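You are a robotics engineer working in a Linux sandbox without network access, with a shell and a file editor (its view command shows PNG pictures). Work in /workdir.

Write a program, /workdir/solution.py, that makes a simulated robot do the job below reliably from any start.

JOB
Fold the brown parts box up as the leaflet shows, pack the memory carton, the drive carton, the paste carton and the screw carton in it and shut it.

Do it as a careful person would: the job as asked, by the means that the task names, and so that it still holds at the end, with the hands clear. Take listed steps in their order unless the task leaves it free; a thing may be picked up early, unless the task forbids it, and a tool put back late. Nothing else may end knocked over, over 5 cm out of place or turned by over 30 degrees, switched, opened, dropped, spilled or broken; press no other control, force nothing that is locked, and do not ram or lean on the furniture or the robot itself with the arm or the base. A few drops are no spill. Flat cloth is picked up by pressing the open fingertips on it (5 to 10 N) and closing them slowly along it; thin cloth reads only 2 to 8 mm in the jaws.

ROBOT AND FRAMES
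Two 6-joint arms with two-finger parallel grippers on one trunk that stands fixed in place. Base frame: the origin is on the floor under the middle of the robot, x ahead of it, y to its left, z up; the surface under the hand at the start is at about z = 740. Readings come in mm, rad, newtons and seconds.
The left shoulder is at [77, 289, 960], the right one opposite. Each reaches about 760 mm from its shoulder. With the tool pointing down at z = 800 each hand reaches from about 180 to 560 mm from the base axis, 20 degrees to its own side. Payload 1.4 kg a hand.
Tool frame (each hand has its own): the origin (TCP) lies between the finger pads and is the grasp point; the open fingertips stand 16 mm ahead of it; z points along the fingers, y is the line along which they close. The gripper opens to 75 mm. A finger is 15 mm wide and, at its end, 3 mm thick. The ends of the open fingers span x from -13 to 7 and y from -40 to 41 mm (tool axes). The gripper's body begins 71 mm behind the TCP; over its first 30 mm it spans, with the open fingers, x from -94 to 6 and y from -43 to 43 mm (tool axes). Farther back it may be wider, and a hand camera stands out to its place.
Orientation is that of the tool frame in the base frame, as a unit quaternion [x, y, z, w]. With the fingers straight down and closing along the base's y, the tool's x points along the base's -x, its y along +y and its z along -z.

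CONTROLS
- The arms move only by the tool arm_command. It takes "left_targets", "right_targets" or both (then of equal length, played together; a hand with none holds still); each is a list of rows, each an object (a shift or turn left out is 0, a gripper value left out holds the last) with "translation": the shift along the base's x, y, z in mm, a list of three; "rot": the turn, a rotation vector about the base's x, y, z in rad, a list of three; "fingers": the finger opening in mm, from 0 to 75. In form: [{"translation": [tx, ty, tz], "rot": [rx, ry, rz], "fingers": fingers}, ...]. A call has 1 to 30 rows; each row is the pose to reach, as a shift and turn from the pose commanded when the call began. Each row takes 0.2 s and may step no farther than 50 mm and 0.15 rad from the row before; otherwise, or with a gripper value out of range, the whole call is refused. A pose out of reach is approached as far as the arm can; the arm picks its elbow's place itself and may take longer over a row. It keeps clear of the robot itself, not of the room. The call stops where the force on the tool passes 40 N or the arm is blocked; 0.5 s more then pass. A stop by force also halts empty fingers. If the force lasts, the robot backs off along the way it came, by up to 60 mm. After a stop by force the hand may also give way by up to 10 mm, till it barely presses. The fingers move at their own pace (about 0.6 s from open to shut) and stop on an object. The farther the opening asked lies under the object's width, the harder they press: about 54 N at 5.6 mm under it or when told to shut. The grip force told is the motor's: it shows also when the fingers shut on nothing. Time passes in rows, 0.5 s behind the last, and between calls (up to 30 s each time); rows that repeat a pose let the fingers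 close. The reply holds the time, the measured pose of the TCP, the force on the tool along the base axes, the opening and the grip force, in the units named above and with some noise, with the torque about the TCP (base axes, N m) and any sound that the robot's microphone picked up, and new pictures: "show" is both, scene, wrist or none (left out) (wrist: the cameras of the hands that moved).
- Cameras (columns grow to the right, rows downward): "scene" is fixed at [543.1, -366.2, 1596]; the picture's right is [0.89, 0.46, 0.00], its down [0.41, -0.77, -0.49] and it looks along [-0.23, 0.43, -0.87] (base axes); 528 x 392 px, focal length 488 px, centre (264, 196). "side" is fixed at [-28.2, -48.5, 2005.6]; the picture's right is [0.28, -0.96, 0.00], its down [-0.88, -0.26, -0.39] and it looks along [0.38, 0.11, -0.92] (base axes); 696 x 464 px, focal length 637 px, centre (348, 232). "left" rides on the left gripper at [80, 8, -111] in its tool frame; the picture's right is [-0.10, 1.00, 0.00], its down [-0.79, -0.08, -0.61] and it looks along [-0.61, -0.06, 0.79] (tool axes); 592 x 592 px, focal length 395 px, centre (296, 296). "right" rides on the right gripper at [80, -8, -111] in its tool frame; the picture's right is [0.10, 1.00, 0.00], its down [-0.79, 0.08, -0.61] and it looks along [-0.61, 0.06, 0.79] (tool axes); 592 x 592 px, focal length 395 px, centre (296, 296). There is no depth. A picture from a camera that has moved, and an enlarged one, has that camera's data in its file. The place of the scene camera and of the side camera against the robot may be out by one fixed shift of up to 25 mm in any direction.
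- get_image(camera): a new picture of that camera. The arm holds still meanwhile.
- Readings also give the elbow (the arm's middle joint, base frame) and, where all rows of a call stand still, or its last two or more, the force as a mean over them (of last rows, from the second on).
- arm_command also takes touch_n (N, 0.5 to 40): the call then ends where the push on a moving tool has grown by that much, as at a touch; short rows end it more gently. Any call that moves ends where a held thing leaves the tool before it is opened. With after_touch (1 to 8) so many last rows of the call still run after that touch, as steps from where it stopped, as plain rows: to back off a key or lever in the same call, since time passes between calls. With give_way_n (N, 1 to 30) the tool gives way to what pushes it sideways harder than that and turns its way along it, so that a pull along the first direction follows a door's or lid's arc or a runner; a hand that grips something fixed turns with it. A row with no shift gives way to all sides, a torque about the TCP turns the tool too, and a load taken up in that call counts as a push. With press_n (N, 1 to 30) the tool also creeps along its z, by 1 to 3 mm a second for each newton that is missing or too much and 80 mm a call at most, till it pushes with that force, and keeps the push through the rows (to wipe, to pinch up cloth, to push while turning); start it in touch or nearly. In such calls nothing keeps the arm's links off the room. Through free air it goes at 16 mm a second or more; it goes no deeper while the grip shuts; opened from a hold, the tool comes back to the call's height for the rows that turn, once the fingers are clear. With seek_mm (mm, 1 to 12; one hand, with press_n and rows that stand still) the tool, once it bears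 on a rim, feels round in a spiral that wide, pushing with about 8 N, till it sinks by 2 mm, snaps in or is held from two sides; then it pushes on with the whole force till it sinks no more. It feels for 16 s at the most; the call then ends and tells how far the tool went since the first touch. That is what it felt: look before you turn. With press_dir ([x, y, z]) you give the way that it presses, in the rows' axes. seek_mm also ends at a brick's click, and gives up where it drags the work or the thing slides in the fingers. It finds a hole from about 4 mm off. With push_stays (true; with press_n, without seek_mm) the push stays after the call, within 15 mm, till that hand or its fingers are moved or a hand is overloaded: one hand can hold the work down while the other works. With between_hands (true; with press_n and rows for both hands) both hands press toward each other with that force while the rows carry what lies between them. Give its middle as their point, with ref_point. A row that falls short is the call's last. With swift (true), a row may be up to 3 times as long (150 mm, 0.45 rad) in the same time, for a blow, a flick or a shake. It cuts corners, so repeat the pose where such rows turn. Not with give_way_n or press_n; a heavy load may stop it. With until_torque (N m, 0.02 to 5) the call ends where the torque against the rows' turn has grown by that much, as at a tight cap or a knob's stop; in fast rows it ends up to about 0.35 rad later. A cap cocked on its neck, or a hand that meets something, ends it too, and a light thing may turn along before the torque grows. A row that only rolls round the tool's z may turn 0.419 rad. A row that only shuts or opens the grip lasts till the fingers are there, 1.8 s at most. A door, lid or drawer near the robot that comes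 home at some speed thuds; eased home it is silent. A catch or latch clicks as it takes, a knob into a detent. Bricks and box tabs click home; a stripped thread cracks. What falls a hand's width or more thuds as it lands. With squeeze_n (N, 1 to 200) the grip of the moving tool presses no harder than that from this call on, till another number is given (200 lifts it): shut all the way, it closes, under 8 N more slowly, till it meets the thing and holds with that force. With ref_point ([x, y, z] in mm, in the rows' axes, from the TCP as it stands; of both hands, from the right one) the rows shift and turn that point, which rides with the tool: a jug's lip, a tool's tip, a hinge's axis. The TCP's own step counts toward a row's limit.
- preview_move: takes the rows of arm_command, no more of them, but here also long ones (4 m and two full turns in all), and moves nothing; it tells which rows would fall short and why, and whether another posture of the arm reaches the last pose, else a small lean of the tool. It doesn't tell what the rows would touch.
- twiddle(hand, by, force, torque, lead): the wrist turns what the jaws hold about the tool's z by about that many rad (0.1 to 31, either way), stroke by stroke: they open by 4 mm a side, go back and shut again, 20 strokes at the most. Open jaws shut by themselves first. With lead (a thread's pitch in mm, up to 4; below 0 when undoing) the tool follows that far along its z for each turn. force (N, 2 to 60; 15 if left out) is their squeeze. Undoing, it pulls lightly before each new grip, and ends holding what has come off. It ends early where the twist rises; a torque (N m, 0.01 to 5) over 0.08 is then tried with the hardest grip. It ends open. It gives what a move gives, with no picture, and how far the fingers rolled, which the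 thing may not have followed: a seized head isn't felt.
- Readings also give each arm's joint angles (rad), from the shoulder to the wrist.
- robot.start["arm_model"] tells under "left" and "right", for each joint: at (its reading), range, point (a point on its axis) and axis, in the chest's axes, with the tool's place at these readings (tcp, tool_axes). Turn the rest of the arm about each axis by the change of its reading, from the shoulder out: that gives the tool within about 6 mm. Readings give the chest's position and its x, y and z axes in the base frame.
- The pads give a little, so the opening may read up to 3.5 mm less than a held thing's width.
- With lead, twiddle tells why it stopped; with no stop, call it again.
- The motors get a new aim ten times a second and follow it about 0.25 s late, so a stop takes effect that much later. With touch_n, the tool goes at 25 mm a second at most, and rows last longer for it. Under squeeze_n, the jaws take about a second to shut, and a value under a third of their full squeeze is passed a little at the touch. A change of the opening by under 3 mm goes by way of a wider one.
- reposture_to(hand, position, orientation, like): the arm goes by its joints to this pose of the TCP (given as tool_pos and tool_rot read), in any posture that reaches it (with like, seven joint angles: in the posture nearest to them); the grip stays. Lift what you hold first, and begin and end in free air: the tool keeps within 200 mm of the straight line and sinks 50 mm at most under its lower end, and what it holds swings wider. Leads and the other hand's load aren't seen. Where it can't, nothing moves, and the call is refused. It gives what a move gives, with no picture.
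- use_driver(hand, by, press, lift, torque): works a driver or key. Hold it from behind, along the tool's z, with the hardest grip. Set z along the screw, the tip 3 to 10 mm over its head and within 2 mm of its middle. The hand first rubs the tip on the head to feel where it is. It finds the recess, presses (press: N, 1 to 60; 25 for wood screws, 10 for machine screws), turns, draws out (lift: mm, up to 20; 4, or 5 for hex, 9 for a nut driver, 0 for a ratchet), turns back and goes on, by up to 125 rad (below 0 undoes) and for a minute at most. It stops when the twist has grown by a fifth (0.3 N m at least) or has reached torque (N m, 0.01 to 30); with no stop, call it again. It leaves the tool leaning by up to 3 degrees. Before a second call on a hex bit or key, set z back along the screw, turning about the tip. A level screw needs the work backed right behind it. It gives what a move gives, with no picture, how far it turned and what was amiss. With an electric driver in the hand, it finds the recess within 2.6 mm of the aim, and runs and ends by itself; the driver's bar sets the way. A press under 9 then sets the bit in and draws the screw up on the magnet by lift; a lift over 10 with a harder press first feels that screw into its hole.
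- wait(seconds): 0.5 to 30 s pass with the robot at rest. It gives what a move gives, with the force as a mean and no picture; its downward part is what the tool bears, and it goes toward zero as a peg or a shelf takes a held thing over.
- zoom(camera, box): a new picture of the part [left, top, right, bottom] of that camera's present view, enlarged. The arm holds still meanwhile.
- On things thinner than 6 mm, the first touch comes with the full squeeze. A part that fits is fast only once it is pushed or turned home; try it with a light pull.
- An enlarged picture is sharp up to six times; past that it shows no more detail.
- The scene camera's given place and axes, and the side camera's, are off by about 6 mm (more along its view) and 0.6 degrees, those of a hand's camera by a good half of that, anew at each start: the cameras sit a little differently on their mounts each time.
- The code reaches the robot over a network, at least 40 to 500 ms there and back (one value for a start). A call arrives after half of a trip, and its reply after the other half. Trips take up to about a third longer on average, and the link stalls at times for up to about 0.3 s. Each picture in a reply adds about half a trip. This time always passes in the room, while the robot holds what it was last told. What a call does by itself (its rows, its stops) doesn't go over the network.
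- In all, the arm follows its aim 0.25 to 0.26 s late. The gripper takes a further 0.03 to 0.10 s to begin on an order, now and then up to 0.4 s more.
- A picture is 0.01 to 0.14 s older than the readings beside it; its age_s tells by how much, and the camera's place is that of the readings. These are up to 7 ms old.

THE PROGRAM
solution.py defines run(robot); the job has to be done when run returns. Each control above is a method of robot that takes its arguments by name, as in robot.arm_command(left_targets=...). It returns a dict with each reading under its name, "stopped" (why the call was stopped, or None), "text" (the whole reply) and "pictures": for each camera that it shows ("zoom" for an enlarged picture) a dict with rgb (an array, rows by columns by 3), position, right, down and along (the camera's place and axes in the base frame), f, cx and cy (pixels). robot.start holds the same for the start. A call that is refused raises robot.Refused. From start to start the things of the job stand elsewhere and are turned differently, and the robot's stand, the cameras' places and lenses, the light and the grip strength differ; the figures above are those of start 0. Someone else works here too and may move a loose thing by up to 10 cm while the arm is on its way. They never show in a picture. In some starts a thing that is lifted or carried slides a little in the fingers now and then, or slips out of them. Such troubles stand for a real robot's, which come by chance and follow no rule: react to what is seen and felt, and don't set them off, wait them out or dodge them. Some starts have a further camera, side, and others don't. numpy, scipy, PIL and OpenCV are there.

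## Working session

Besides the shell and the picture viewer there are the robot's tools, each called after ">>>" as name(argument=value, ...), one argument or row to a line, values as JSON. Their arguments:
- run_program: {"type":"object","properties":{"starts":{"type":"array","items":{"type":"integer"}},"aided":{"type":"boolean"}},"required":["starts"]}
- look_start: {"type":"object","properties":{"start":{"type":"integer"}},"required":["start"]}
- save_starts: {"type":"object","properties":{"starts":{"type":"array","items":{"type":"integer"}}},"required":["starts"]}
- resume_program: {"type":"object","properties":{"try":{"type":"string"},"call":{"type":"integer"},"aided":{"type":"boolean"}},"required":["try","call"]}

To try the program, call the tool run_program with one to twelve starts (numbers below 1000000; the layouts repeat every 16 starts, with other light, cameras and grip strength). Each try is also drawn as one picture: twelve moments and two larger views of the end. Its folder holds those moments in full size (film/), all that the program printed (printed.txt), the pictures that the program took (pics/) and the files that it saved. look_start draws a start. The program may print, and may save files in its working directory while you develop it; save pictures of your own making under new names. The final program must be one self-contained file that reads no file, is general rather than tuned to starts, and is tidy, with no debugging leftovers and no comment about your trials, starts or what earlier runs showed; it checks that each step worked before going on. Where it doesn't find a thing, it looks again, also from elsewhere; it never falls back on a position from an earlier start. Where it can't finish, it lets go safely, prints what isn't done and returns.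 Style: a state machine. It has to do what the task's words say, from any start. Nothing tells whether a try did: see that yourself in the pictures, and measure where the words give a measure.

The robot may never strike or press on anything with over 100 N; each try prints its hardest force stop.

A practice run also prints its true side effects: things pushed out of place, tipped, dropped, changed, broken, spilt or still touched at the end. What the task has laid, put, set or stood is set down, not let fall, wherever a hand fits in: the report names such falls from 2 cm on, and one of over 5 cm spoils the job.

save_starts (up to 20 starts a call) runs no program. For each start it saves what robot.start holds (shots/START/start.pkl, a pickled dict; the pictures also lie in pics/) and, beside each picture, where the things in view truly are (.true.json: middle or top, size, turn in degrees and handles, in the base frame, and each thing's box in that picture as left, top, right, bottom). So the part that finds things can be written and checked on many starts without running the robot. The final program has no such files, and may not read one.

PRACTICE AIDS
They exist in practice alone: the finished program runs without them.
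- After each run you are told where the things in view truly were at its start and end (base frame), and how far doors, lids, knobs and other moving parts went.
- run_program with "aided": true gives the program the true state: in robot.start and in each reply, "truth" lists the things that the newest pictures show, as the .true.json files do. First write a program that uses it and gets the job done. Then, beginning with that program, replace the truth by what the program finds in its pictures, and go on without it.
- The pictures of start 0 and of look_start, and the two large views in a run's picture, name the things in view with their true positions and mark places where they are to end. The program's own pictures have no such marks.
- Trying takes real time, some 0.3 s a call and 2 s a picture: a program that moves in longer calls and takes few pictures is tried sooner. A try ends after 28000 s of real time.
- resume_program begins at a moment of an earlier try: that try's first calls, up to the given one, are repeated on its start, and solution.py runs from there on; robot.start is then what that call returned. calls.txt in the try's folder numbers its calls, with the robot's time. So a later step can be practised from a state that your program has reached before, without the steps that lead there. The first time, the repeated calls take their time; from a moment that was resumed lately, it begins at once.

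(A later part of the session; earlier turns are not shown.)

```bash
cd /workdir && cat src/h_*.py
```

```text
# ---------------------------------------------------------------- folding

# How a panel is bent on the table: a point on its crease, the crease's length, the heading and distance of its edge,
# the lean of the folding hand, where the other hand holds down, and the angle, force and seconds
# of the last press. Card springs back by about two fifths, so it is bent far past upright.
Crease = namedtuple("Crease", "point length outward width lean hold angle force seconds")
CREASES = {
    "left side": Crease((-86.7, 32), 136, 180, 48.8, 30, (30, -50), 148, 19, 7),
    "right side": Crease((86.7, 42), 136, 0, 48.8, -30, (-30, -50), 146, 17, 7),
    "front wall": Crease((0, -71.5), 172, -90, 101.0, -28, (0, 52), 70, 1, 3),
    "wall top": Crease((-17, -123.0), 165, -90, 49.7, *[None] * 5),
    "left lid wing": Crease((-81.5, 210), 118, 180, 41.0, 25, (10, 148), 163, 7, 6),
    "right lid wing": Crease((81.5, 212), 118, 0, 41.0, -28, (-40, 150), 163, 7, 6),
    "lid flap": Crease((0, 253), 153, 90, 41.0, 0, (0, 160), 100, 5, 2),
}
FROM_FRONT = attitude(20, 45, 79)
FROM_BACK = attitude(-90, 35, -90)
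OVER_FRONT_WALL = astride(-90, -1, -28)
FLAT_FROM_FRONT = attitude(20, 55, 90)
OVER_LID = attitude(20, 35, 90)
BEHIND_LID = tip_at((0, 225, 120), attitude(0, 20, -90))
# How the lid is swung over: the stages of the left hand (see Folder.straddling) and the force of the right one.
LID_SWING = (((30, 10, 50, 0, 0, 62), 0), ((48, 20, 52, 0.5, 0, 63), 0.8), ((66, 30, 52, 1.3, 0, 66), 1.3),
             ((80, 38, 50, 2), 1.7), ((90, 44, 48, 2.5), 1.8), ((90, 54, 43, 2.7), 1.2), ((90, 65, 31, 3), 0.3))
FULL_GRIP = 200
FOLD_Y, PACK_Y = 150.0, 50.0  # there both hands reach the box's front half, or its lid


@lru_cache(maxsize=None)
def gripper_cloud(width):
    """Points along the edges of a gripper's solids."""
    return np.concatenate([np.linspace(solid[i], solid[k], int(np.linalg.norm(solid[i] - solid[k]) / 3) + 2)
                           for solid in gripper_solids(width)
                           for i in range(8) for k in range(i) if i ^ k in (1, 2, 4)])


class Folder:
    """The hand movements that fold and shut the box. Points and forces are in the box frame."""

    def __init__(self, rig, box, eyes):
        self.rig, self.box, self.eyes = rig, box, eyes
        self.tries = 0  # how often the present step has been tried before

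    def at(self, point, rot, spot=FINGERTIPS):
        return self.box.pose @ tip_at(point, rot, spot)

    def push(self, side, point, rot, force, spot=FINGERTIPS):
        return self.rig.arms[side].pushing(self.at(point, rot, spot), self.box.pose[:3, :3] @ force, spot)

    def push_face(self, side, name, angles, point, rot, force, gap=0.0):
        """Shut fingers, their tips near a point, push on the outside of a panel that stands upright."""
        panel = panel_poses(angles)[name]
        cloud = apply(inverse(panel) @ tip_at(point, rot), gripper_cloud(0))
        inward = panel[:3, 2] * (1, 1, 0)
        depth = cloud[on_panel(name, cloud), 2].max()
        return self.push(side, point - inward * (depth + gap), rot, inward * force)

    def reached(self, side, spot=FINGERTIPS):
        return apply(inverse(self.box.pose) @ self.rig.arms[side].actual, spot)

    def travel(self, side, target, opening):
        self.rig.travel(side, target, opening, self.box.clearance(side))

    def approach(self, side, target, opening):
        """Travel to a pose, but make sure that the box is still there before coming down."""
        rise = TABLE_Z + self.box.clearance(side) - apply(target, FINGERTIPS)[2]
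        self.travel(side, self.rig.raised(side, target, max(rise, 0.0)), opening)
        self.eyes.confirm_box(OTHER[side])
        self.rig.move({side: [target]})

    @contextmanager
    def holding(self, side, point, rot, force):
        """One hand holds the card down while the other works."""
        point = vec(*point, CARD)
        self.approach(side, self.at(point + 6 * Z, rot), 0)
        self.rig.move({side: [self.at(point, rot), self.push(side, point, rot, -3 * Z),
                              self.push(side, point - Z, rot, -force * Z)]}, step=10)
        yield
        self.eyes.retire(OTHER[side])
        self.rig.move({side: [self.at(point - Z, rot), self.at(point + 15 * Z, rot)]}, step=12)

    def touch(self, side, point, shift):
        """Set the shut fingertips on the flat blank so that they trail the wrist in a shift; leading,
        they would jam. Returns the pose at which they meet the card."""
        arm, point = self.rig.arms[side], apply(self.box.pose, (*point, 0))

        def merit(tool):
            room = min(arm.room(pose(offset) @ tool) for offset in (20 * Z, 20 * Z + shift + 25 * unit(shift)))
            return 3 * min(room, 0.15) + min(unit(apply(tool, -Arm.HAND) - point) @ unit(shift), 0.03)

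        tool = max((tip_at(point, attitude(yaw, lean, yaw)) for lean in (26, 0)
                    for yaw in {"left": (-15, -55, 25), "right": (50, 95, 10)}[side]), key=merit)
        self.approach(side, pose(14 * Z) @ tool, 0)
        self.rig.move({side: [pose(-Z) @ tool]}, step=5)
        return arm.actual

    def slide(self, goal, points):
        """Slide the blank to a place under the fingertips, set at a point for each hand."""
        rig, box = self.rig, self.box
        ends, forces = {}, {}
        for side, point in points.items():
            shift = apply(on_table(*goal) - box.pose, (*point, 0))
            ends[side] = pose(shift + 4 * unit(shift)) @ self.touch(side, point, shift)
            forces[side] = 2.6 * unit(shift) - 7 * Z
        box.place, aims = vec(*goal), dict(ends)
        for _ in range(2):
            rig.move({side: [rig.arms[side].pushing(aim, forces[side])] for side, aim in aims.items()}, step=10)
            for side, end in ends.items():
                short = apply(end, FINGERTIPS) - apply(rig.arms[side].actual, FINGERTIPS)
                aims[side] = pose(short * (1, 1, 0)) @ aims[side]
        for side in reversed(points):
            rig.lift(side, 15)

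    def bring_to_bench(self):
        """One hand shifts the blank and two turn it; a locked front wall gives a handle for both."""
        box = self.box
        if box.locked and box.place[1] < FOLD_Y + 20:
            self.carry(box.bench)
        elif abs(box.place[2]) < 3 or np.linalg.norm((box.place - box.bench)[:2]) > 30:
            self.slide((*box.bench[:2], box.place[2]), {"left": (0, 30)})
        else:
            front = -152 if box.angles["front wall"] + box.curl < 3 else -30
            self.slide(box.bench, {"left": (0, 175), "right": (0, front)})

    def pry(self, name):
        """Raise a flat panel's edge a little: one finger presses beside its crease while the other
        squeezes its edge, and the hand rolls."""
        rig, arm, crease = self.rig, self.rig.arms["left"], CREASES[name]
        outward, opening = level(crease.outward), crease.width + 9
        # The arm gives way toward its shoulder, so for a panel on the far side the fingers start farther out and down.
        far = max(outward[0], 0)
        point, drop = vec(*crease.point, 0) - (7 - 2 * far) * outward, (1.85, 1.6, 2.1)[self.tries % 3] + 0.4 * far

        def stance(camera):
            rot = astride(crease.outward, camera, 0, np.degrees(2.2 / opening))
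            return rot, -np.sign(rot[:, 1] @ outward)

        rot, inner = max(map(stance, (-1, 1)), key=lambda s: arm.room(self.at(point + outward * opening / 2, s[0])))
        spot = (0, inner * (opening / 2 + 1.5), TIP)
        self.approach("left", self.at(point + 10 * Z, rot, spot), opening)
        rig.move({"left": [self.push("left", point, rot, -force * Z, spot) for force in (0, 0, 10, 23)]}, step=5)
        axis = self.box.pose[:3, :3] @ np.cross(outward, Z)
        for _ in range(3):
            # The outer fingertip has to hang beside the edge without bearing on the table.
            excess = inner * opening * arm.actual[2, 1] - drop
            if abs(excess) > 0.2:
                rig.move({"left": [about(apply(arm.actual, spot), turn(axis, np.degrees(excess / opening))) @ arm.aim]})
        rig.move({"left": [crease.width - 8]}, squeeze_n=14)
        if arm.width > crease.width - 1:
            spot, gripping = (0, inner * (arm.width / 2 + 3), TIP), arm.actual
            rig.move({"left": [arm.pushing(about(apply(gripping, spot), turn(axis, angle)) @ gripping, -25 * Z, spot)
                               for angle in np.linspace(0, 29, 10)[1:]]})
            rig.wait(3)
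        rig.move({"left": [opening + 4]}, squeeze_n=FULL_GRIP)
        rig.lift("left", 15)

    def stroke(self, side, name, rot):
        """Bend a panel over with the pad of the outer finger, hold it there and let it back."""
        rig, crease = self.rig, CREASES[name]
        outward, hinge, opening = level(crease.outward), vec(*crease.point, CARD / 2), 56
        spot = (-5 * np.sign(crease.lean), np.sign(rot[:, 1] @ outward) * opening / 2, TIP)

        begin = self.box.angles[name]

        def arc(angle, force=None, beyond=0.0):
            radial = outward * cosd(angle) + Z * sind(angle)
            onward = Z * cosd(angle) - outward * sind(angle)
            radius = crease.width + beyond - (np.interp(angle, (20, 50, 85), (0, 4, 12)) if begin < 40 else 12)
            if force is None:
                moment = crease.length * (0.6 + angle / 90) * np.interp(angle, (0.8 * begin, 1.7 * begin + 1), (0.2, 1))
                load = onward * moment / crease.width - radial * np.interp(angle, (20, 45, 80), (4.5, 3, 0))
            else:
                load = force * (onward - 0.05 * radial)
            return self.push(side, hinge + radius * radial - onward * CARD / 2, rot, load, spot)

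        if begin < 40:
            edge = hinge * (1, 1, 0) + outward * crease.width * cosd(begin)
            self.travel(side, self.at(edge + 7 * outward + 8 * Z, rot, spot), opening)
            rig.move({side: [self.at(edge + 7 * outward, rot, spot),
                             self.push(side, edge + 7 * outward - 4 * Z, rot, -4 * Z, spot)]}, step=6)
            edge[2] = np.clip(self.reached(side, spot)[2], -6, 4)
            rig.move({side: [self.push(side, edge, rot, -5 * Z - 4.5 * outward, spot)]}, step=8)
            rig.move({side: [self.push(side, edge + 5 * Z, rot, -4.5 * outward, spot)]}, step=2.5)
            begin = 10
        else:
            self.travel(side, arc(begin - 28, 0, 12), opening)
        way = [arc(angle) for angle in np.arange(begin, crease.angle - 8, 10)]
        rig.move({side: way + [arc(crease.angle, crease.force)]}, step=12)
        rig.wait(crease.seconds)
        free = max(0.55 * crease.angle - 15, 15)
        rig.move({side: [arc(crease.angle - 10, 0.3 * crease.force)]
                  + [arc(angle, 0) for angle in np.linspace(crease.angle - 22, free + 5, 4)] + [arc(free, 0, 14)]},
                 step=16)

    def raise_panel(self, name):
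        if self.box.angles[name] < 4:
            self.pry(name)
        else:
            with self.holding("right", CREASES[name].hold, FROM_FRONT, 25):
                self.stroke("left", name, astride(CREASES[name].outward, 1, CREASES[name].lean, 6))

    def fold_ear(self, name):
        """Push an ear round, low down, until it nearly meets its side wall."""
        side, rot, distance = {"left back ear": ("left", attitude(60, 25, -75), 42),
                               "right back ear": ("left", attitude(95, 28, -85), 48),
                               "left front ear": ("right", attitude(-40, 32, 90), 42),
                               "right front ear": ("right", attitude(-60, 25, 60), 48)}[name]
        wall = PANELS[name][0]
        corner = np.sign(PANELS[name][3][0]) * (97.7, 68 + distance)

        def pushing(angle, force=0.0, gap=0.0):
            angles = {wall: 86, name: angle}
            point = apply(panel_poses(angles)[name], (*corner, 0))
            point[2] = np.interp(angle, (40, 90), (11, 21))
            return self.push_face(side, name, angles, point, rot, force, gap)

        hold = ("right", (-30, -50), FROM_FRONT, 22) if side == "left" else ("left", (0, 52), FROM_BACK, 22)
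        begin = self.box.angles[name]
        with self.holding(*hold):
            self.travel(side, pushing(max(begin, -20) - 5, 0, 10), 0)
            if begin < 20:
                self.rig.move({side: [pushing(angle, 1) for angle in (0, 15, 35)]}, step=8, rest=8)
                begin = 20
            self.rig.move({side: [pushing(begin)] + [pushing(angle, 0.8) for angle in np.linspace(begin + 15, 160, 9)]},
                          step=14)
            self.rig.wait(4)
            self.rig.move({side: [pushing(angle) for angle in (135, 110, 85, 60)]}, step=20)
        self.box.angles.update({wall: 80, name: 90})

    def raise_front_wall(self):
        """Crease the front wall, and set the side walls upright so that it can pass over their ears."""
        with self.holding("left", CREASES["front wall"].hold, FROM_BACK, 22):
            if self.box.angles["front wall"] < 18:
                self.stroke("right", "front wall", astride(-90, -1, CREASES["front wall"].lean, 6))
                self.box.angles.update({"front wall": 28, "wall top": 4, "inner wall": 6})
            for name, spot, rot in (("right side", (124.7, -58, 0), attitude(-70, 32, 68)),
                                    ("left side", (-124.7, -50, 0), attitude(105, 20, 20))):
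                if self.box.angles[name] < 86:
                    clear, upright = (
                        self.push_face("right", name, {name: angle}, apply(panel_poses({name: angle})[name], spot),
                                       rot, force, gap) for angle, force, gap in ((76, 0, 8), (93, 1.5 + self.tries / 2, 0)))
                    self.travel("right", clear, 0)
                    self.rig.move({"right": [upright, upright, upright, clear]}, step=5)

    def roll_front_wall(self):
        """Roll the front wall over the ears and pinch it flat, then drive its tabs into the slots."""
        rig, rot, opening = self.rig, OVER_FRONT_WALL, 50
        spot = (3, np.sign(rot[1, 1]) * (opening / 2 + 1.5), TIP)
        push = partial(self.push, "right")

        def rolling(wall, curl, gap=0.0):
            panel = panel_poses({"front wall": wall, "wall top": curl / 2, "inner wall": curl / 2})["inner wall"]
            edge, face, top = apply(panel, ((0, -172.7, 0), (0, -161.5, -gap), (0, -124, CARD / 2)))
            share = np.interp(wall + curl, (70, 110), (0, 1))
            point = (1 - share) * (edge - (0, 4 + gap, 12)) + share * face
            ahead = 0 if gap else np.interp(curl, (0, 50, 90, 140), (1.5, 2, 1, -1))
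            moment = np.interp(curl, (0, 48, 180), (24, 155, 303))
            lever = point - top
            down = 0 if curl < 45 else np.clip((moment - ahead * lever[2]) / max(lever[1], 20), 0, 14)
            return push(point, rot, vec(0, ahead, -down), spot)

        stages = ((30, 8), (45, 15), (60, 22), (75, 32), (84, 45), (86, 55), (87, 70), (87, 85), (88, 100),
                  (88, 115), (89, 135))
        wall, curl = self.box.angles["front wall"], self.box.curl
        with self.holding("left", CREASES["front wall"].hold, FROM_BACK, 22):
            self.travel("right", rolling(wall - 6, curl - 10, 8), opening)
            rig.move({"right": [rolling(max(wall, a), max(curl, b)) for a, b in stages if a > wall or b > curl]
                      + [rolling(*stages[-1])]}, step=11)
            rig.move({"right": [(push((0, -57, 22), rot, vec(0, 1, -5)), 36),
                                (push((0, -62, 12), rot, vec(0, 1, -2)), 24)]}, step=4)
            for width in (19, 16, 13, 10, 7, 0):
                rig.move({"right": [(push((0, max(width, 10) / 2 - 73, 12), rot, Y), width)]}, step=4, rest=2)
            rig.move({"right": [26, 26, self.at((0, -68, 24), rot)]}, step=10)
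            self.drive_tabs(0)
        self.box.angles.update(ROLLED)

    def drive_tabs(self, u):
        """Pinch the front wall lightly and wipe its inner side down, so that the tabs click in."""
        self.rig.move({"right": [0]}, squeeze_n=12)
        self.rig.move({"right": [self.push("right", (u, -68, 14), OVER_FRONT_WALL, -22 * Z)]}, step=3, rest=2)
        self.rig.move({"right": [self.at((u, -68, 16), OVER_FRONT_WALL), 26, 26]}, squeeze_n=FULL_GRIP)

    def lock_tabs(self):
        u = (-35, 20, 0)[self.tries % 3]
        self.approach("right", self.at((u, -66, 24), OVER_FRONT_WALL), 34)
        self.rig.move({"right": [self.at((u, -68, 12), OVER_FRONT_WALL), 0, 0, 26, 26,
                                 self.at((u, -68, 24), OVER_FRONT_WALL)]}, step=6)
        self.drive_tabs(u)

    def carry(self, goal):
        """Slide the box to a place by its locked front wall."""
        grip = tip_at((0, -68, 24), astride(-90, -1, -22))
        self.approach("right", self.box.pose @ grip, 30)
        self.rig.move({"right": [0]}, squeeze_n=30)
        places = np.linspace(self.box.place, goal, 8)[1:]
        self.box.place = vec(*goal)
        self.rig.move({"right": [on_table(*place) @ grip for place in places]}, step=15, swing=5)
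        self.rig.move({"right": [30, 30]}, squeeze_n=FULL_GRIP)
        self.rig.lift("right", 45)

    def lift_by_wing(self):
        """Pinch the lid's left wing and pull lid and back wall up by it."""
        rig = self.rig

        def pulling(angle, lean, force, tension):
            wing = panel_poses({"back wall": angle, "left lid wing": 97})["left lid wing"]
            point = apply(wing, (-101.5, 208, CARD / 2))
            radial = unit((point - (0, 71.5, 0)) * (0, 1, 1))
            return self.push("left", point, turn(wing[:3, 1], 7) @ attitude(-90, lean, 90),
                             force * np.cross(X, radial) + tension * radial, (0, 0, 10))

        self.travel("left", pulling(self.box.angles["back wall"], -15, 0, 0), 28)
        rig.move({"left": [0]}, squeeze_n=12)
        rig.move({"left": [pulling(12 + 14 * k, 4 * k - 12, 1 + k / 4, 2) for k in range(5)]}, step=14)
        rig.wait(3)
        rig.move({"left": [pulling(52, 0, 1, 0), pulling(35, -5, 0, 0)]}, step=14)
        rig.move({"left": [28, 28, rig.arms["left"].aim @ pose(-45 * Z)]}, squeeze_n=FULL_GRIP)

    def raise_back_wall(self):
        """Push on the lid from behind, as far as the flap stays clear of the hand that holds the floor down."""
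        def pushing(wall, lid, distance, lean, force):
            panel = panel_poses({"back wall": wall, "lid": lid})["lid"]
            return self.push("left", apply(panel, (0, 121 + distance, -2)), attitude(-10, lean, -85),
                             panel[:3, 2] * force)

        with self.holding("right", (-22, -12), attitude(0, 29, 100), 20):
            if self.box.angles["back wall"] < 18:
                self.lift_by_wing()
                return
            self.travel("left", self.at((0, 256, 62), attitude(-10, 22, -85)), 0)
            self.rig.move({"left": [pushing(*stage) for stage in (
                (19, 0, 112, 33, 0), (30, 3, 113, 40, 0.5), (42, 14, 114, 45, 1), (56, 25, 116, 45, 1.5),
                (70, 31, 118, 45, 1.5), (80, 35, 119, 45, 1.8))]}, step=15)
            self.rig.wait(4)
            self.box.angles.update({"back wall": 40, "lid": 15})
            self.rig.move({"left": [pushing(65, 27, 118, 45, 0), pushing(48, 19, 116, 44, 0), pushing(35, 10, 115, 40, 0),
                                    self.at((0, 225, 120), attitude(-10, 20, -85))]}, step=15)

    def straddling(self, wall, lid, lean, force, backing=0.0, distance=68):
        """The open left hand: one fingertip presses on the lid, the other backs the back wall."""
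        panel = panel_poses({"back wall": wall, "lid": lid})["lid"]
        target = self.push("left", apply(panel, (0, 121 + distance, 0)), attitude(0, lean, -90),
                           panel[:3, 2] * force, (0, -38.5, TIP))
        return self.rig.arms["left"].pushing(target, -backing * self.box.pose[:3, 1], (0, 37.5, 8))

    def stopping(self, force, gap=0.0):
        """The right hand as a stop for the box, against its front wall."""
        return self.push("right", (0, -75 - gap, 42), FLAT_FROM_FRONT, force * Y)

    def swing_lid(self, stages):
        self.rig.move({"left": [(self.straddling(*stage), 75) for stage, _ in stages],
                       "right": [self.stopping(force) for _, force in stages]}, step=12)

    def close_on_box(self):
        self.approach("right", self.stopping(0, 8), 0)
        self.travel("left", self.box.pose @ BEHIND_LID, 0)

    def crease_back_wall(self):
        """Hold the back wall upright for a while, and let it back."""
        self.close_on_box()
        self.swing_lid(LID_SWING[:5])
        self.rig.wait(5)
        self.box.angles.update({"back wall": 47, "lid": 20})
        self.swing_lid([((*stage[:3], 0), 0) for stage, _ in LID_SWING[3::-1]])
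        self.rig.move({"left": [self.box.pose @ BEHIND_LID], "right": [self.stopping(0, 12)]}, step=15)

    def tuck_flap(self):
        """Bend the flap in with the right hand while both hands bring the lid down."""
        def bending(lid, flap, force, gap=0.0):
            panel = panel_poses({"back wall": 90, "lid": lid, "lid flap": flap})["lid flap"]
            load = panel[:3, 2] * force
            return (self.straddling(90, lid, 96 - lid, 2, load[1] - 0.7),
                    self.push("right", apply(panel, (0, 280, -2 - gap)), FLAT_FROM_FRONT, load))

        self.rig.move({"right": [self.stopping(0, 30), self.at((0, -105, 100), FLAT_FROM_FRONT), bending(65, 55, 0, 6)[1]]})
        for stages in (((65, 60, 1), (66, 80, 4), (67, 106, 7)), ((72, 105, 6.5), (77, 103, 5.5), (80, 98, 3), (81, 95, 0))):
            self.rig.move(dict(zip(HANDS, zip(*(bending(*stage) for stage in stages)))), step=8)
        self.rig.move({"right": [self.at((0, -85, 80), FLAT_FROM_FRONT)]})

    def press_lid(self):
        self.rig.move({"right": [self.at((0, -45, 95), OVER_LID)]})
        self.rig.move({"right": [self.push("right", (0, -45, 53), OVER_LID, -(4 + 2 * self.tries) * Z)]}, step=6)
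        self.rig.lift("left", 40)
        self.rig.wait(10)
        self.rig.lift("right", 40)

    def shut(self):
        """Swing the lid over till its wings are in, tuck its flap in and press it home."""
        over_front = self.at((0, -85, 100), OVER_LID)
        if self.box.gape > 14:
            self.close_on_box()
            self.swing_lid(LID_SWING)
            self.tuck_flap()
            self.rig.move({"right": [over_front]})
        else:
            self.approach("right", over_front, 0)
        self.press_lid()
        self.eyes.retire("right")
        self.eyes.retire("left")
        self.box.angles.update(SHUT)
```

```bash
cd /workdir && cat src/i_*.py src/j_*.py
```

```text
# ---------------------------------------------------------------- moving the cartons

# A way to take hold of a carton: the tool's pose in the carton's frame, the carton's width between
# the fingers, and how good the hold is.
Grip = namedtuple("Grip", "pose across merit")
# A move of a carton to a goal. With nothing between the fingers, it is dragged.
Move = namedtuple("Move", "carton grip goal")


class Packer:
    """Moves the cartons with the right hand: out of the folding's way, into reach, and into the box."""

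    LEEWAY = 2.5  # the least gap between the gripper and anything else
    YARD = (470, -90)  # around here, between the box and the other things, a carton is easiest to take

    def __init__(self, rig, box, table, cartons, eyes):
        self.rig, self.box, self.table, self.cartons, self.eyes = rig, box, table, cartons, eyes
        self.arm = rig.arms["right"]

    def resting(self, place):
        """The pose of a carton at a place, which may be on the box's floor."""
        return on_table(*place) @ pose(CARD * Z * self.box.has(place))

    def obstacles(self, *absent):
        """A function that tells how far points are from all that stands on the table but these cartons."""
        card = self.box.cloud()
        card = cKDTree(apply(self.box.pose, card[card[:, 2] > 5]))
        things = [self.table] + [other for other in self.cartons if other not in absent and other.place is not None]
        return lambda points: np.min([card.query(points, distance_upper_bound=30)[0] - CARD / 2]
                                     + [thing.gaps(points) for thing in things], axis=0)

    def in_the_way(self, points, margin=0.0):
        """Which points lie where the blank will pass on its way to the bench, or where the hands fold it."""
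        box = self.box
        there = vec(*box.bench[:2], box.place[2])
        places = np.r_[np.linspace(box.place, there, 12), np.linspace(there, box.bench, 6)]
        swept = cKDTree(np.concatenate([apply(on_table(*place), EDGE_POINTS)[:, :2] for place in places]))
        aside, ahead = np.abs(points[..., 0] - box.bench[0]) - margin, box.bench[1] - points[..., 1] - margin
        return ((swept.query(points[..., :2], distance_upper_bound=30)[0] < 8 + margin)
                | (aside < 100) & (ahead < 195) | (aside < 165) & (ahead < 135))

    def blocking(self):
        return [carton for carton in self.cartons
                if carton.place is None or self.in_the_way(carton.footprints([carton.place])).any()]

    def leeway(self, tool, opening, gaps, room=0.1):
        """How near the gripper comes to anything at a pose and over it; 0 if it can't get there."""
        farther = pose(8 * level(heading(tool[:3, 3] - self.arm.base)) + 15 * Z) @ tool
        if min(self.arm.room(tool), self.arm.room(farther) + 0.05) < room:
            return 0.0
        cloud = apply(tool, gripper_cloud(opening))
        camera = apply(tool, gripper_solids(opening)[-1])
        return min(gaps(np.r_[cloud, cloud[::4] + 65 * Z]).min(), camera[:, 2].min() - TABLE_Z - 12)

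    @staticmethod
    def holds(carton, leans=(-12, 0, 10, 20, 28, 35), yaws=(0, 180, 90, -90), backs=(0, 12)):
        """Ways to take a carton between the fingers, in the middle or somewhat toward the hand's back."""
        length, width, height = carton.size
        return [Grip(tip_at(max(11.5, height - 10) * Z - back * level(yaw), attitude(yaw, lean, yaw), (0, 0, TIP - 5)),
                     across, -abs(lean - 8) / 8 - across / 10 - back / 8)
                for yaw in yaws for across in [length if yaw % 180 else width] if across < 50
                for lean in leans for back in backs if back < length / 4]

    def plan_transfer(self, carton, goals, gaps):
        """The move that lifts a carton to the first of some goals that it can, with the best grip; or None."""
        start = self.resting(carton.place)
        grips = [(self.leeway(start @ grip.pose, grip.across + 18, gaps), grip) for grip in self.holds(carton)]
        grips = [(leeway, grip) for leeway, grip in grips if leeway > self.LEEWAY]
        for goal in goals if grips else ():
            plans = []
            for place in (goal, goal + 180 * Z):
                for taking, grip in grips:
                    tool = self.resting(place) @ grip.pose
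                    setting = self.leeway(tool, grip.across + 7, gaps)
                    if setting > 0 and self.leeway(tool, grip.across, gaps) > self.LEEWAY:
                        plans.append((grip.merit + min(taking, 8) + min(setting, 8) - tool[:3, 0] @ level(40), grip, place))
            if plans:
                return Move(carton, *max(plans, key=lambda plan: plan[0])[1:])
        return None

    def plan_drag(self, carton, goals, gaps):
        """The move that draws a carton under the shut fingertips to the first of some goals that it can; or None."""
        length, _, height = carton.size
        touches = [tip_at(apply(carton.pose, (along, 0, height)), attitude(yaw, lean, yaw), (6, 0, TIP))
                   for lean in (12, 25, 35, 41, 47, 52) for along in (0, length / 2 - 13, 13 - length / 2)
                   for yaw in heading(carton.place - self.arm.base) + vec(5, 25, -15, 50, -35)]
        touches = [touch for touch in touches if self.leeway(touch, 0, gaps) > self.LEEWAY][:6]
        for goal in goals if touches and carton.stowed is None else ():
            length = np.linalg.norm(goal - carton.place)
            ways = np.linspace(0, length, int(length / 6) + 2)
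            passing = gaps(carton.footprints(carton.place + ways[:, None] * unit(goal - carton.place))).min(1)
            for touch in touches if (passing >= np.minimum(6, passing[0] - 0.5 + ways / 8)).all() else ():
                grip = Grip(inverse(carton.pose) @ touch, 0, 0)
                if all(self.leeway(on_table(*place) @ grip.pose, 0, gaps) > self.LEEWAY
                       for place in np.linspace(goal, carton.place, 6)[:-1]):
                    return Move(carton, grip, goal)
        return None

    def is_handy(self, carton, place, gaps):
        """Whether a carton at this place could be gripped in a way that suits the box."""
        return any(self.leeway(on_table(*place) @ grip.pose, grip.across + 18, gaps, 0.17) > self.LEEWAY + 2.5
                   for grip in self.holds(carton, (10, 20), (0, 180), (0,)))

    def free_places(self, carton, gaps, lifted):
        """Places for a carton other than where it is or has been, the best first."""
        places = block(np.arange(self.table.edge + 35, 680, 12), np.arange(-290, 0, 10),
                       (0, 30, 60, 90) if lifted else carton.place[2:])
        ways = [np.linalg.norm((places - former)[:, :2], axis=1) for former in [carton.place] + carton.former]
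        prints = carton.footprints(places)
        room = gaps(prints).min(1)
        free = (np.min(ways, 0) > 18) & (room > 7) & (self.box.locked or ~self.in_the_way(prints, 10).any(1))
        far = np.linalg.norm(places[:, :2] - self.arm.base[:2], axis=1).clip(430)
        crosswise = np.abs(unit(places - carton.place) @ carton.pose[:3, 1])
        tipping = (crosswise * carton.size[2] > 0.75 * carton.size[1] - 4) & (not lifted)
        return places[free][np.argsort((0.05 * ways[0] + 0.2 * far + 30 * tipping - np.minimum(room, 20))[free])]

    def plan_shift(self, carton, handy, absent=(), spared=None):
        """The best move of a carton to a free place, or to a handy one, that leaves room for another move."""
        gaps = self.obstacles(carton, *absent)

        def goals(lifted):
            places = self.free_places(carton, gaps, lifted)
            if not handy:
                places = places[np.argsort(np.linalg.norm(places[:, :2] - self.YARD, axis=1) // 25, kind="stable")]
            if spared and len(places):
                places = places[~self.hinders(carton, places, spared)]
            yield from (place for place in places if not handy or self.is_handy(carton, place, gaps))

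        return self.plan_transfer(carton, goals(True), gaps) or self.plan_drag(carton, goals(False), gaps)

    @staticmethod
    def hinders(carton, places, move):
        """At which of some places a carton would be near the room that another one's move takes."""
        stops = np.linspace(move.carton.place, move.goal, 2 if move.grip.across else 16)
        hand = apply(move.grip.pose, gripper_cloud(move.grip.across + 18))
        taken = np.concatenate([*move.carton.footprints(stops), *(apply(on_table(*stop), hand) for stop in stops)])
        return np.isfinite(cKDTree(taken).query(carton.footprints(places), distance_upper_bound=21)[0]).any(1)

    def make_way(self, carton, plan):
        """Make the move that is planned for a carton, or else move one of the others out of its way.

        The plan is a function of the cartons that are to be taken as absent.
        """
        others = sorted((other for other in self.cartons if other is not carton and other.stowed is None),
                        key=lambda other: np.linalg.norm(other.place[:2] - carton.place[:2]))
        wishes = ((plan(absent), absent) for count in (1, 2, 3) for absent in combinations(others, count))
        move = (plan(())
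                or first(self.plan_shift(other, handy, spared=wish) for wish, absent in wishes if wish
                         for handy in (True, False) for other in absent if self.hinders(other, [other.place], wish)[0])
                or first(self.plan_shift(some, False) for some in sorted([carton] + others, key=lambda c: len(c.former))))
        if not move:
            raise Trouble(f"there is no way to get at the {carton.name}")
        self.make(move)

    def make(self, move):
        move.carton.former.append(move.carton.place)
        (self.transfer if move.grip.across else self.drag)(*move)

    def clear(self):
        self.eyes.find_lost_cartons()
        for carton in sorted(self.blocking(), key=lambda carton: carton.place[1])[:1]:
            self.make_way(carton, lambda absent: self.plan_shift(carton, True, absent) or self.plan_shift(carton, False, absent))

    def slot_for(self, carton, gaps):
        """A carton's slot, moved a little if those in the box leave too little room for it and the fingers."""
        u, v, yaw = carton.slot
        grip = self.holds(carton, (22,), (0,), (0,))[0]

        def place(offset):
            return vec(*apply(self.box.pose, offset + (u, v, 0))[:2], self.box.place[2] + yaw)

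        def merit(offset):
            fingers = apply(self.resting(place(offset)) @ grip.pose, gripper_cloud(grip.across + 7))
            return min(gaps(np.r_[fingers, carton.footprints([place(offset)])[0]]).min(), 4) - np.linalg.norm(offset) / 4

        return place(max(block(range(-6, 7, 3), range(-6, 7, 2), (0,)), key=merit))

    def plan_stowing(self, carton, absent=()):
        gaps = self.obstacles(carton, *absent)
        return self.plan_transfer(carton, [self.slot_for(carton, gaps)], gaps)

    def pack(self, carton):
        """One move toward having a carton in its slot. One that fell into the box is set down anew if it can be."""
        self.eyes.find_lost_cartons()
        if not carton.is_inside():
            self.make_way(carton, lambda absent: self.plan_stowing(carton, absent) or self.plan_shift(carton, True, absent))
        elif carton.dropped:
            carton.dropped = False
            for move in filter(None, [self.plan_stowing(carton)]):
                self.make(move)

    def feel(self, tool, height):
        """Let the fingertips down from a pose onto a surface. Returns how much higher than thought it is."""
        rig, arm = self.rig, self.arm
        spot = min(block((-5, 6), (0,), (TIP,)), key=lambda corner: apply(tool, corner)[2])
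        touching = pose((height - apply(tool, spot)[2]) * Z) @ tool
        rig.move({"right": [pose(20 * Z) @ tool]}, step=15)
        rig.move({"right": [touching, arm.pushing(pose(-6 * Z) @ touching, -2.5 * Z, spot)]}, step=6)
        felt = apply(blend(arm.actual, arm.aim, -0.17), spot)[2] - height
        rig.move({"right": [pose((felt + 6) * Z) @ touching]}, step=8)
        return felt

    def close_in(self, carton, grip, opening):
        """Look at a carton from near by and feel for it. Returns the pose at which the hand meets it."""
        rig, expected = self.rig, carton.place
        hover = max((rig.raised("right", self.resting(expected) @ grip.pose @ pose(-back * Z), up)
                     for back, up in ((65, 40), (30, 65), (0, 80))), key=lambda tool: min(self.arm.room(tool), 0.04))
        rig.travel("right", hover, opening, self.box.clearance("right"))
        if not self.eyes.spot(carton, expected, rig.hand_view("right")):
            raise Trouble(f"the {carton.name} is gone")
        if np.linalg.norm(wrap(carton.place - expected, 180)) > 15:
            raise Trouble(f"the {carton.name} isn't where it was")
        resting = self.resting(expected + wrap(carton.place - expected, 180))
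        sight = apply(resting, Z * carton.size) - (self.arm.actual @ self.arm.mount)[:3, 3]
        rig.travel("right", rig.raised("right", resting @ grip.pose, 62), opening, 0)
        carton.place = carton.stowed = None
        felt = self.feel(resting @ grip.pose, resting[2, 3] + (0 if opening else carton.size[2]))
        if felt > 9:
            raise Trouble(f"the fingers came down on something by the {carton.name}")
        return pose(sight * felt / sight[2]) @ resting @ grip.pose

    def check_arrival(self, carton, goal):
        self.rig.lift("right", 55)
        if not self.eyes.spot(carton, goal):
            raise Trouble(f"the {carton.name} isn't where it was put")

    def transfer(self, carton, grip, goal):
        """Lift a carton, carry it as low as may be and set it down."""
        rig, setting = self.rig, self.resting(goal) @ grip.pose
        taking = self.close_in(carton, grip, grip.across + 18)
        rig.move({"right": [taking]})
        rig.move({"right": [0]}, squeeze_n=25)
        if abs(self.arm.width + 1 - grip.across) > 4:
            raise Trouble(f"the fingers missed the {carton.name}")

        def safely(low):
            tips = apply(low, [FINGERTIPS])
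            to_box = np.linalg.norm((np.abs(apply(inverse(self.box.pose), tips)[0, :2]) - (87, 72)).clip(0))
            nearest = min(self.table.distances_at(tips)[1][0], to_box if self.box.angles["front wall"] > 45 else np.inf)
            return rig.raised("right", low, np.interp(nearest, (65, 110), (34, 0)))

        begin, end = (rig.raised("right", low, 32) for low in (taking, setting))
        way = [safely(low) for low in [begin] + rig.swing_way("right", begin, end)]
        carton.dropped = True
        try:
            rig.move({"right": [pose(10 * Z) @ taking] + way + [pose(20 * Z) @ setting]}, step=20, laden=True)
        except Trouble:
            if self.arm.width > grip.across - 5:
                rig.travel("right", taking, height=80)
            raise
        rig.move({"right": [pose(-Z) @ setting]}, step=5, laden=True)
        carton.dropped = self.arm.width < grip.across - 5
        rig.move({"right": [grip.across + 7]}, squeeze_n=FULL_GRIP)
        self.check_arrival(carton, goal)

    def drag(self, carton, grip, goal):
        """Draw a carton over the table under the shut fingertips."""
        rig, end = self.rig, on_table(*goal) @ grip.pose
        begin = self.close_in(carton, grip, 0)
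        end[2, 3] = begin[2, 3]
        onward = unit(end[:3, 3] - begin[:3, 3])
        across = on_table(*goal)[:3, 1]
        # Pressed behind its middle, a narrow carton doesn't tip over.
        behind = pose(-across * (onward @ across) * (carton.size[1] / 4 - 3))
        begin, end = behind @ pose(-3 * onward) @ begin, behind @ end
        for stages, step in ((((begin, 6, 0, 0), (begin, 0, 0, 0), (begin, -2, 5, 0)), 6),
                             (((begin, -3, 5, 1.8), (end, -3, 5, 1.8)), 11)):
            way = [self.arm.pushing(pose(up * Z) @ tool, pull * onward - press * Z) for tool, up, press, pull in stages]
            rig.move({"right": [rig.raised("right", tool, 0) for tool in way]}, step=step)
        self.check_arrival(carton, goal)


# ---------------------------------------------------------------- the job

# A state acts, and looks at the panels that it works on, until its goal is reached or its tries are used up.
State = namedtuple("State", "goal reached act tries panels", defaults=[()])


class Job:
    """The state machine."""

    def __init__(self, robot):
        self.rig, self.box, self.table = Rig(robot), Box(), Table()
        self.cartons = [Carton("memory carton", "green", (76, 38, 18), (28, 24, 0)),
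                        Carton("drive carton", "blue", (60, 36, 18), (-42, 28, 90)),
                        Carton("paste carton", "orange", (72, 26, 20), (-28, -27, 0)),
                        Carton("screw carton", "white", (46, 34, 20), (42, -27, 90))]
        self.eyes = Eyes(self.rig, self.box, self.table, self.cartons)
        self.folder = Folder(self.rig, self.box, self.eyes)
        self.packer = Packer(self.rig, self.box, self.table, self.cartons, self.eyes)
        self.mishaps = Trouble, robot.Refused
        self.done = set()  # the acts whose effect doesn't show, once they have been carried through
        self.current = 0

    def states(self):
        box, folder, packer = self.box, self.folder, self.packer

        def bend(goal, name, least, act, tries):
            ears = [other for other, panel in PANELS.items() if panel[0] == name and "ear" in other]
            return State(f"{goal} the {name}", lambda: box.angles[name] >= least, partial(act, name), tries, [name] + ears)

        def once(goal, act, check=lambda: True, panels=()):
            def noted():
                act()
                self.done.add(act.__name__)

            return State(goal, lambda: act.__name__ in self.done and check(), noted, 4, panels)

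        def pack(carton):
            return State(f"pack the {carton.name}", carton.is_packed, partial(packer.pack, carton), 9)

        sides, wings = ["left side", "right side"], ["left lid wing", "right lid wing"]
        return [
            once("find the things", self.survey),
            State("clear room for folding", lambda: not packer.blocking(), packer.clear, 12),
            State("lay the blank straight", box.is_at_bench, folder.bring_to_bench, 8),
            once("measure the hands against the blank", self.calibrate),
            *(bend("loosen", name, 5, folder.pry, 12) for name in ["wall top"] + sides),
            *(bend("raise", name, 84, folder.raise_panel, 6) for name in sides),
            *(bend("fold in", f"{side} {end} ear", least, folder.fold_ear, 4)
              for end, least in (("back", 78), ("front", 85)) for side in HANDS),
            State("raise the front wall", self.front_wall_is_ready, folder.raise_front_wall, 6, ["front wall"] + sides),
            State("roll in the inner wall", self.front_wall_is_rolled, folder.roll_front_wall, 4, ["front wall"]),
            State("lock the tabs", self.tabs_are_locked, folder.lock_tabs, 5, ["front wall"]),
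            State("bring the lid into reach", lambda: box.bench[1] == PACK_Y and box.is_at_bench(), self.change_bench, 5),
            *(bend("loosen", name, 5, folder.pry, 12) for name in wings + ["lid flap"]),
            *(bend("crease", name, 90, folder.raise_panel, 6) for name in wings),
            bend("crease", "lid flap", 45, folder.raise_panel, 6),
            State("raise the back wall", lambda: box.angles["back wall"] >= 34 and box.gape < 135, folder.raise_back_wall,
                  5, ["back wall"]),
            once("crease the back wall", folder.crease_back_wall, lambda: box.gape < 125, ["back wall"]),
            once("find the cartons", self.find_cartons),
            *map(pack, self.cartons),
            State("shut the lid", lambda: box.gape < 5, folder.shut, 4, ["back wall", "lid flap"]),
        ]

    def survey(self):
        """Find the blank, the cartons and the table's edge, and choose where to fold."""
        self.eyes.find_blank()
        self.eyes.calibrate(5, needs_fingers=False)
        self.eyes.find_lost_cartons()
        bench = vec(np.clip(self.table.edge + 145, 385, 436), FOLD_Y, 0)
        farthest = tip_at((123, 50, 30), astride(0, 1, CREASES["right side"].lean, 6))
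        while self.rig.arms["left"].room(on_table(*bench) @ farthest) < 0.05 and bench[0] > 385:
            bench[0] -= 2
        self.box.bench = bench

    def calibrate(self):
        self.eyes.calibrate(7, needs_fingers=self.folder.tries < 2)

    def find_cartons(self):
        for carton in self.cartons:
            carton.former.clear()
        self.eyes.survey()
        self.eyes.find_lost_cartons()

    def change_bench(self):
        self.box.bench[1] = PACK_Y
        self.folder.bring_to_bench()

    def front_wall_is_ready(self):
        angles = self.box.angles
        return angles["front wall"] >= 18 and min(angles["left side"], angles["right side"]) >= 84.5

    def front_wall_is_rolled(self):
        return self.box.angles["front wall"] > 80 and (self.box.curl > 120 or self.rig.clicks > 0)

    def tabs_are_locked(self):
        if self.rig.clicks >= 2 and self.front_wall_is_rolled():
            self.box.lock()
        return self.box.locked

    def let_go(self):
        """Open whatever grips, ease off and rise."""
        for side in HANDS[::-1]:
            arm = self.rig.arms[side]
            with suppress(*self.mishaps):
                if arm.width > arm.opening + 1.5:
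                    self.rig.move({side: [(arm.actual, min(75, arm.width + 12))]}, rest=2, squeeze_n=FULL_GRIP)
                if arm.actual[2, 3] < TABLE_Z + 130:
                    self.rig.lift(side, 15)

    def guarded(self, state, action):
        """Do something. If it goes wrong, say so and let go."""
        try:
            action()
        except self.mishaps as mishap:
            print(f"While trying to {state.goal}: {mishap}")
            self.let_go()
            return False
        return True

    def attempt(self, state):
        """Act, and look at what came of it. Returns whether the look could be had."""
        astray = "calibrate" in self.done and not self.box.is_at_bench(2.2)
        self.guarded(state, self.folder.bring_to_bench if astray else state.act)
        return self.box.bench is None or any(self.guarded(state, partial(self.eyes.look, state.panels)) for _ in range(3))

    def run(self):
        states = self.states()
        while self.current < len(states):
            state, tries = states[self.current], 0
            while not state.reached():
                self.folder.tries = tries
                if tries == state.tries or not self.attempt(state):
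                    print("Not done: " + ", ".join(state.goal for state in states[self.current:]))
                    return
                tries += 1
            self.current += 1
        print("The box is folded, packed and shut.")


def run(robot):
    Job(robot).run()
```

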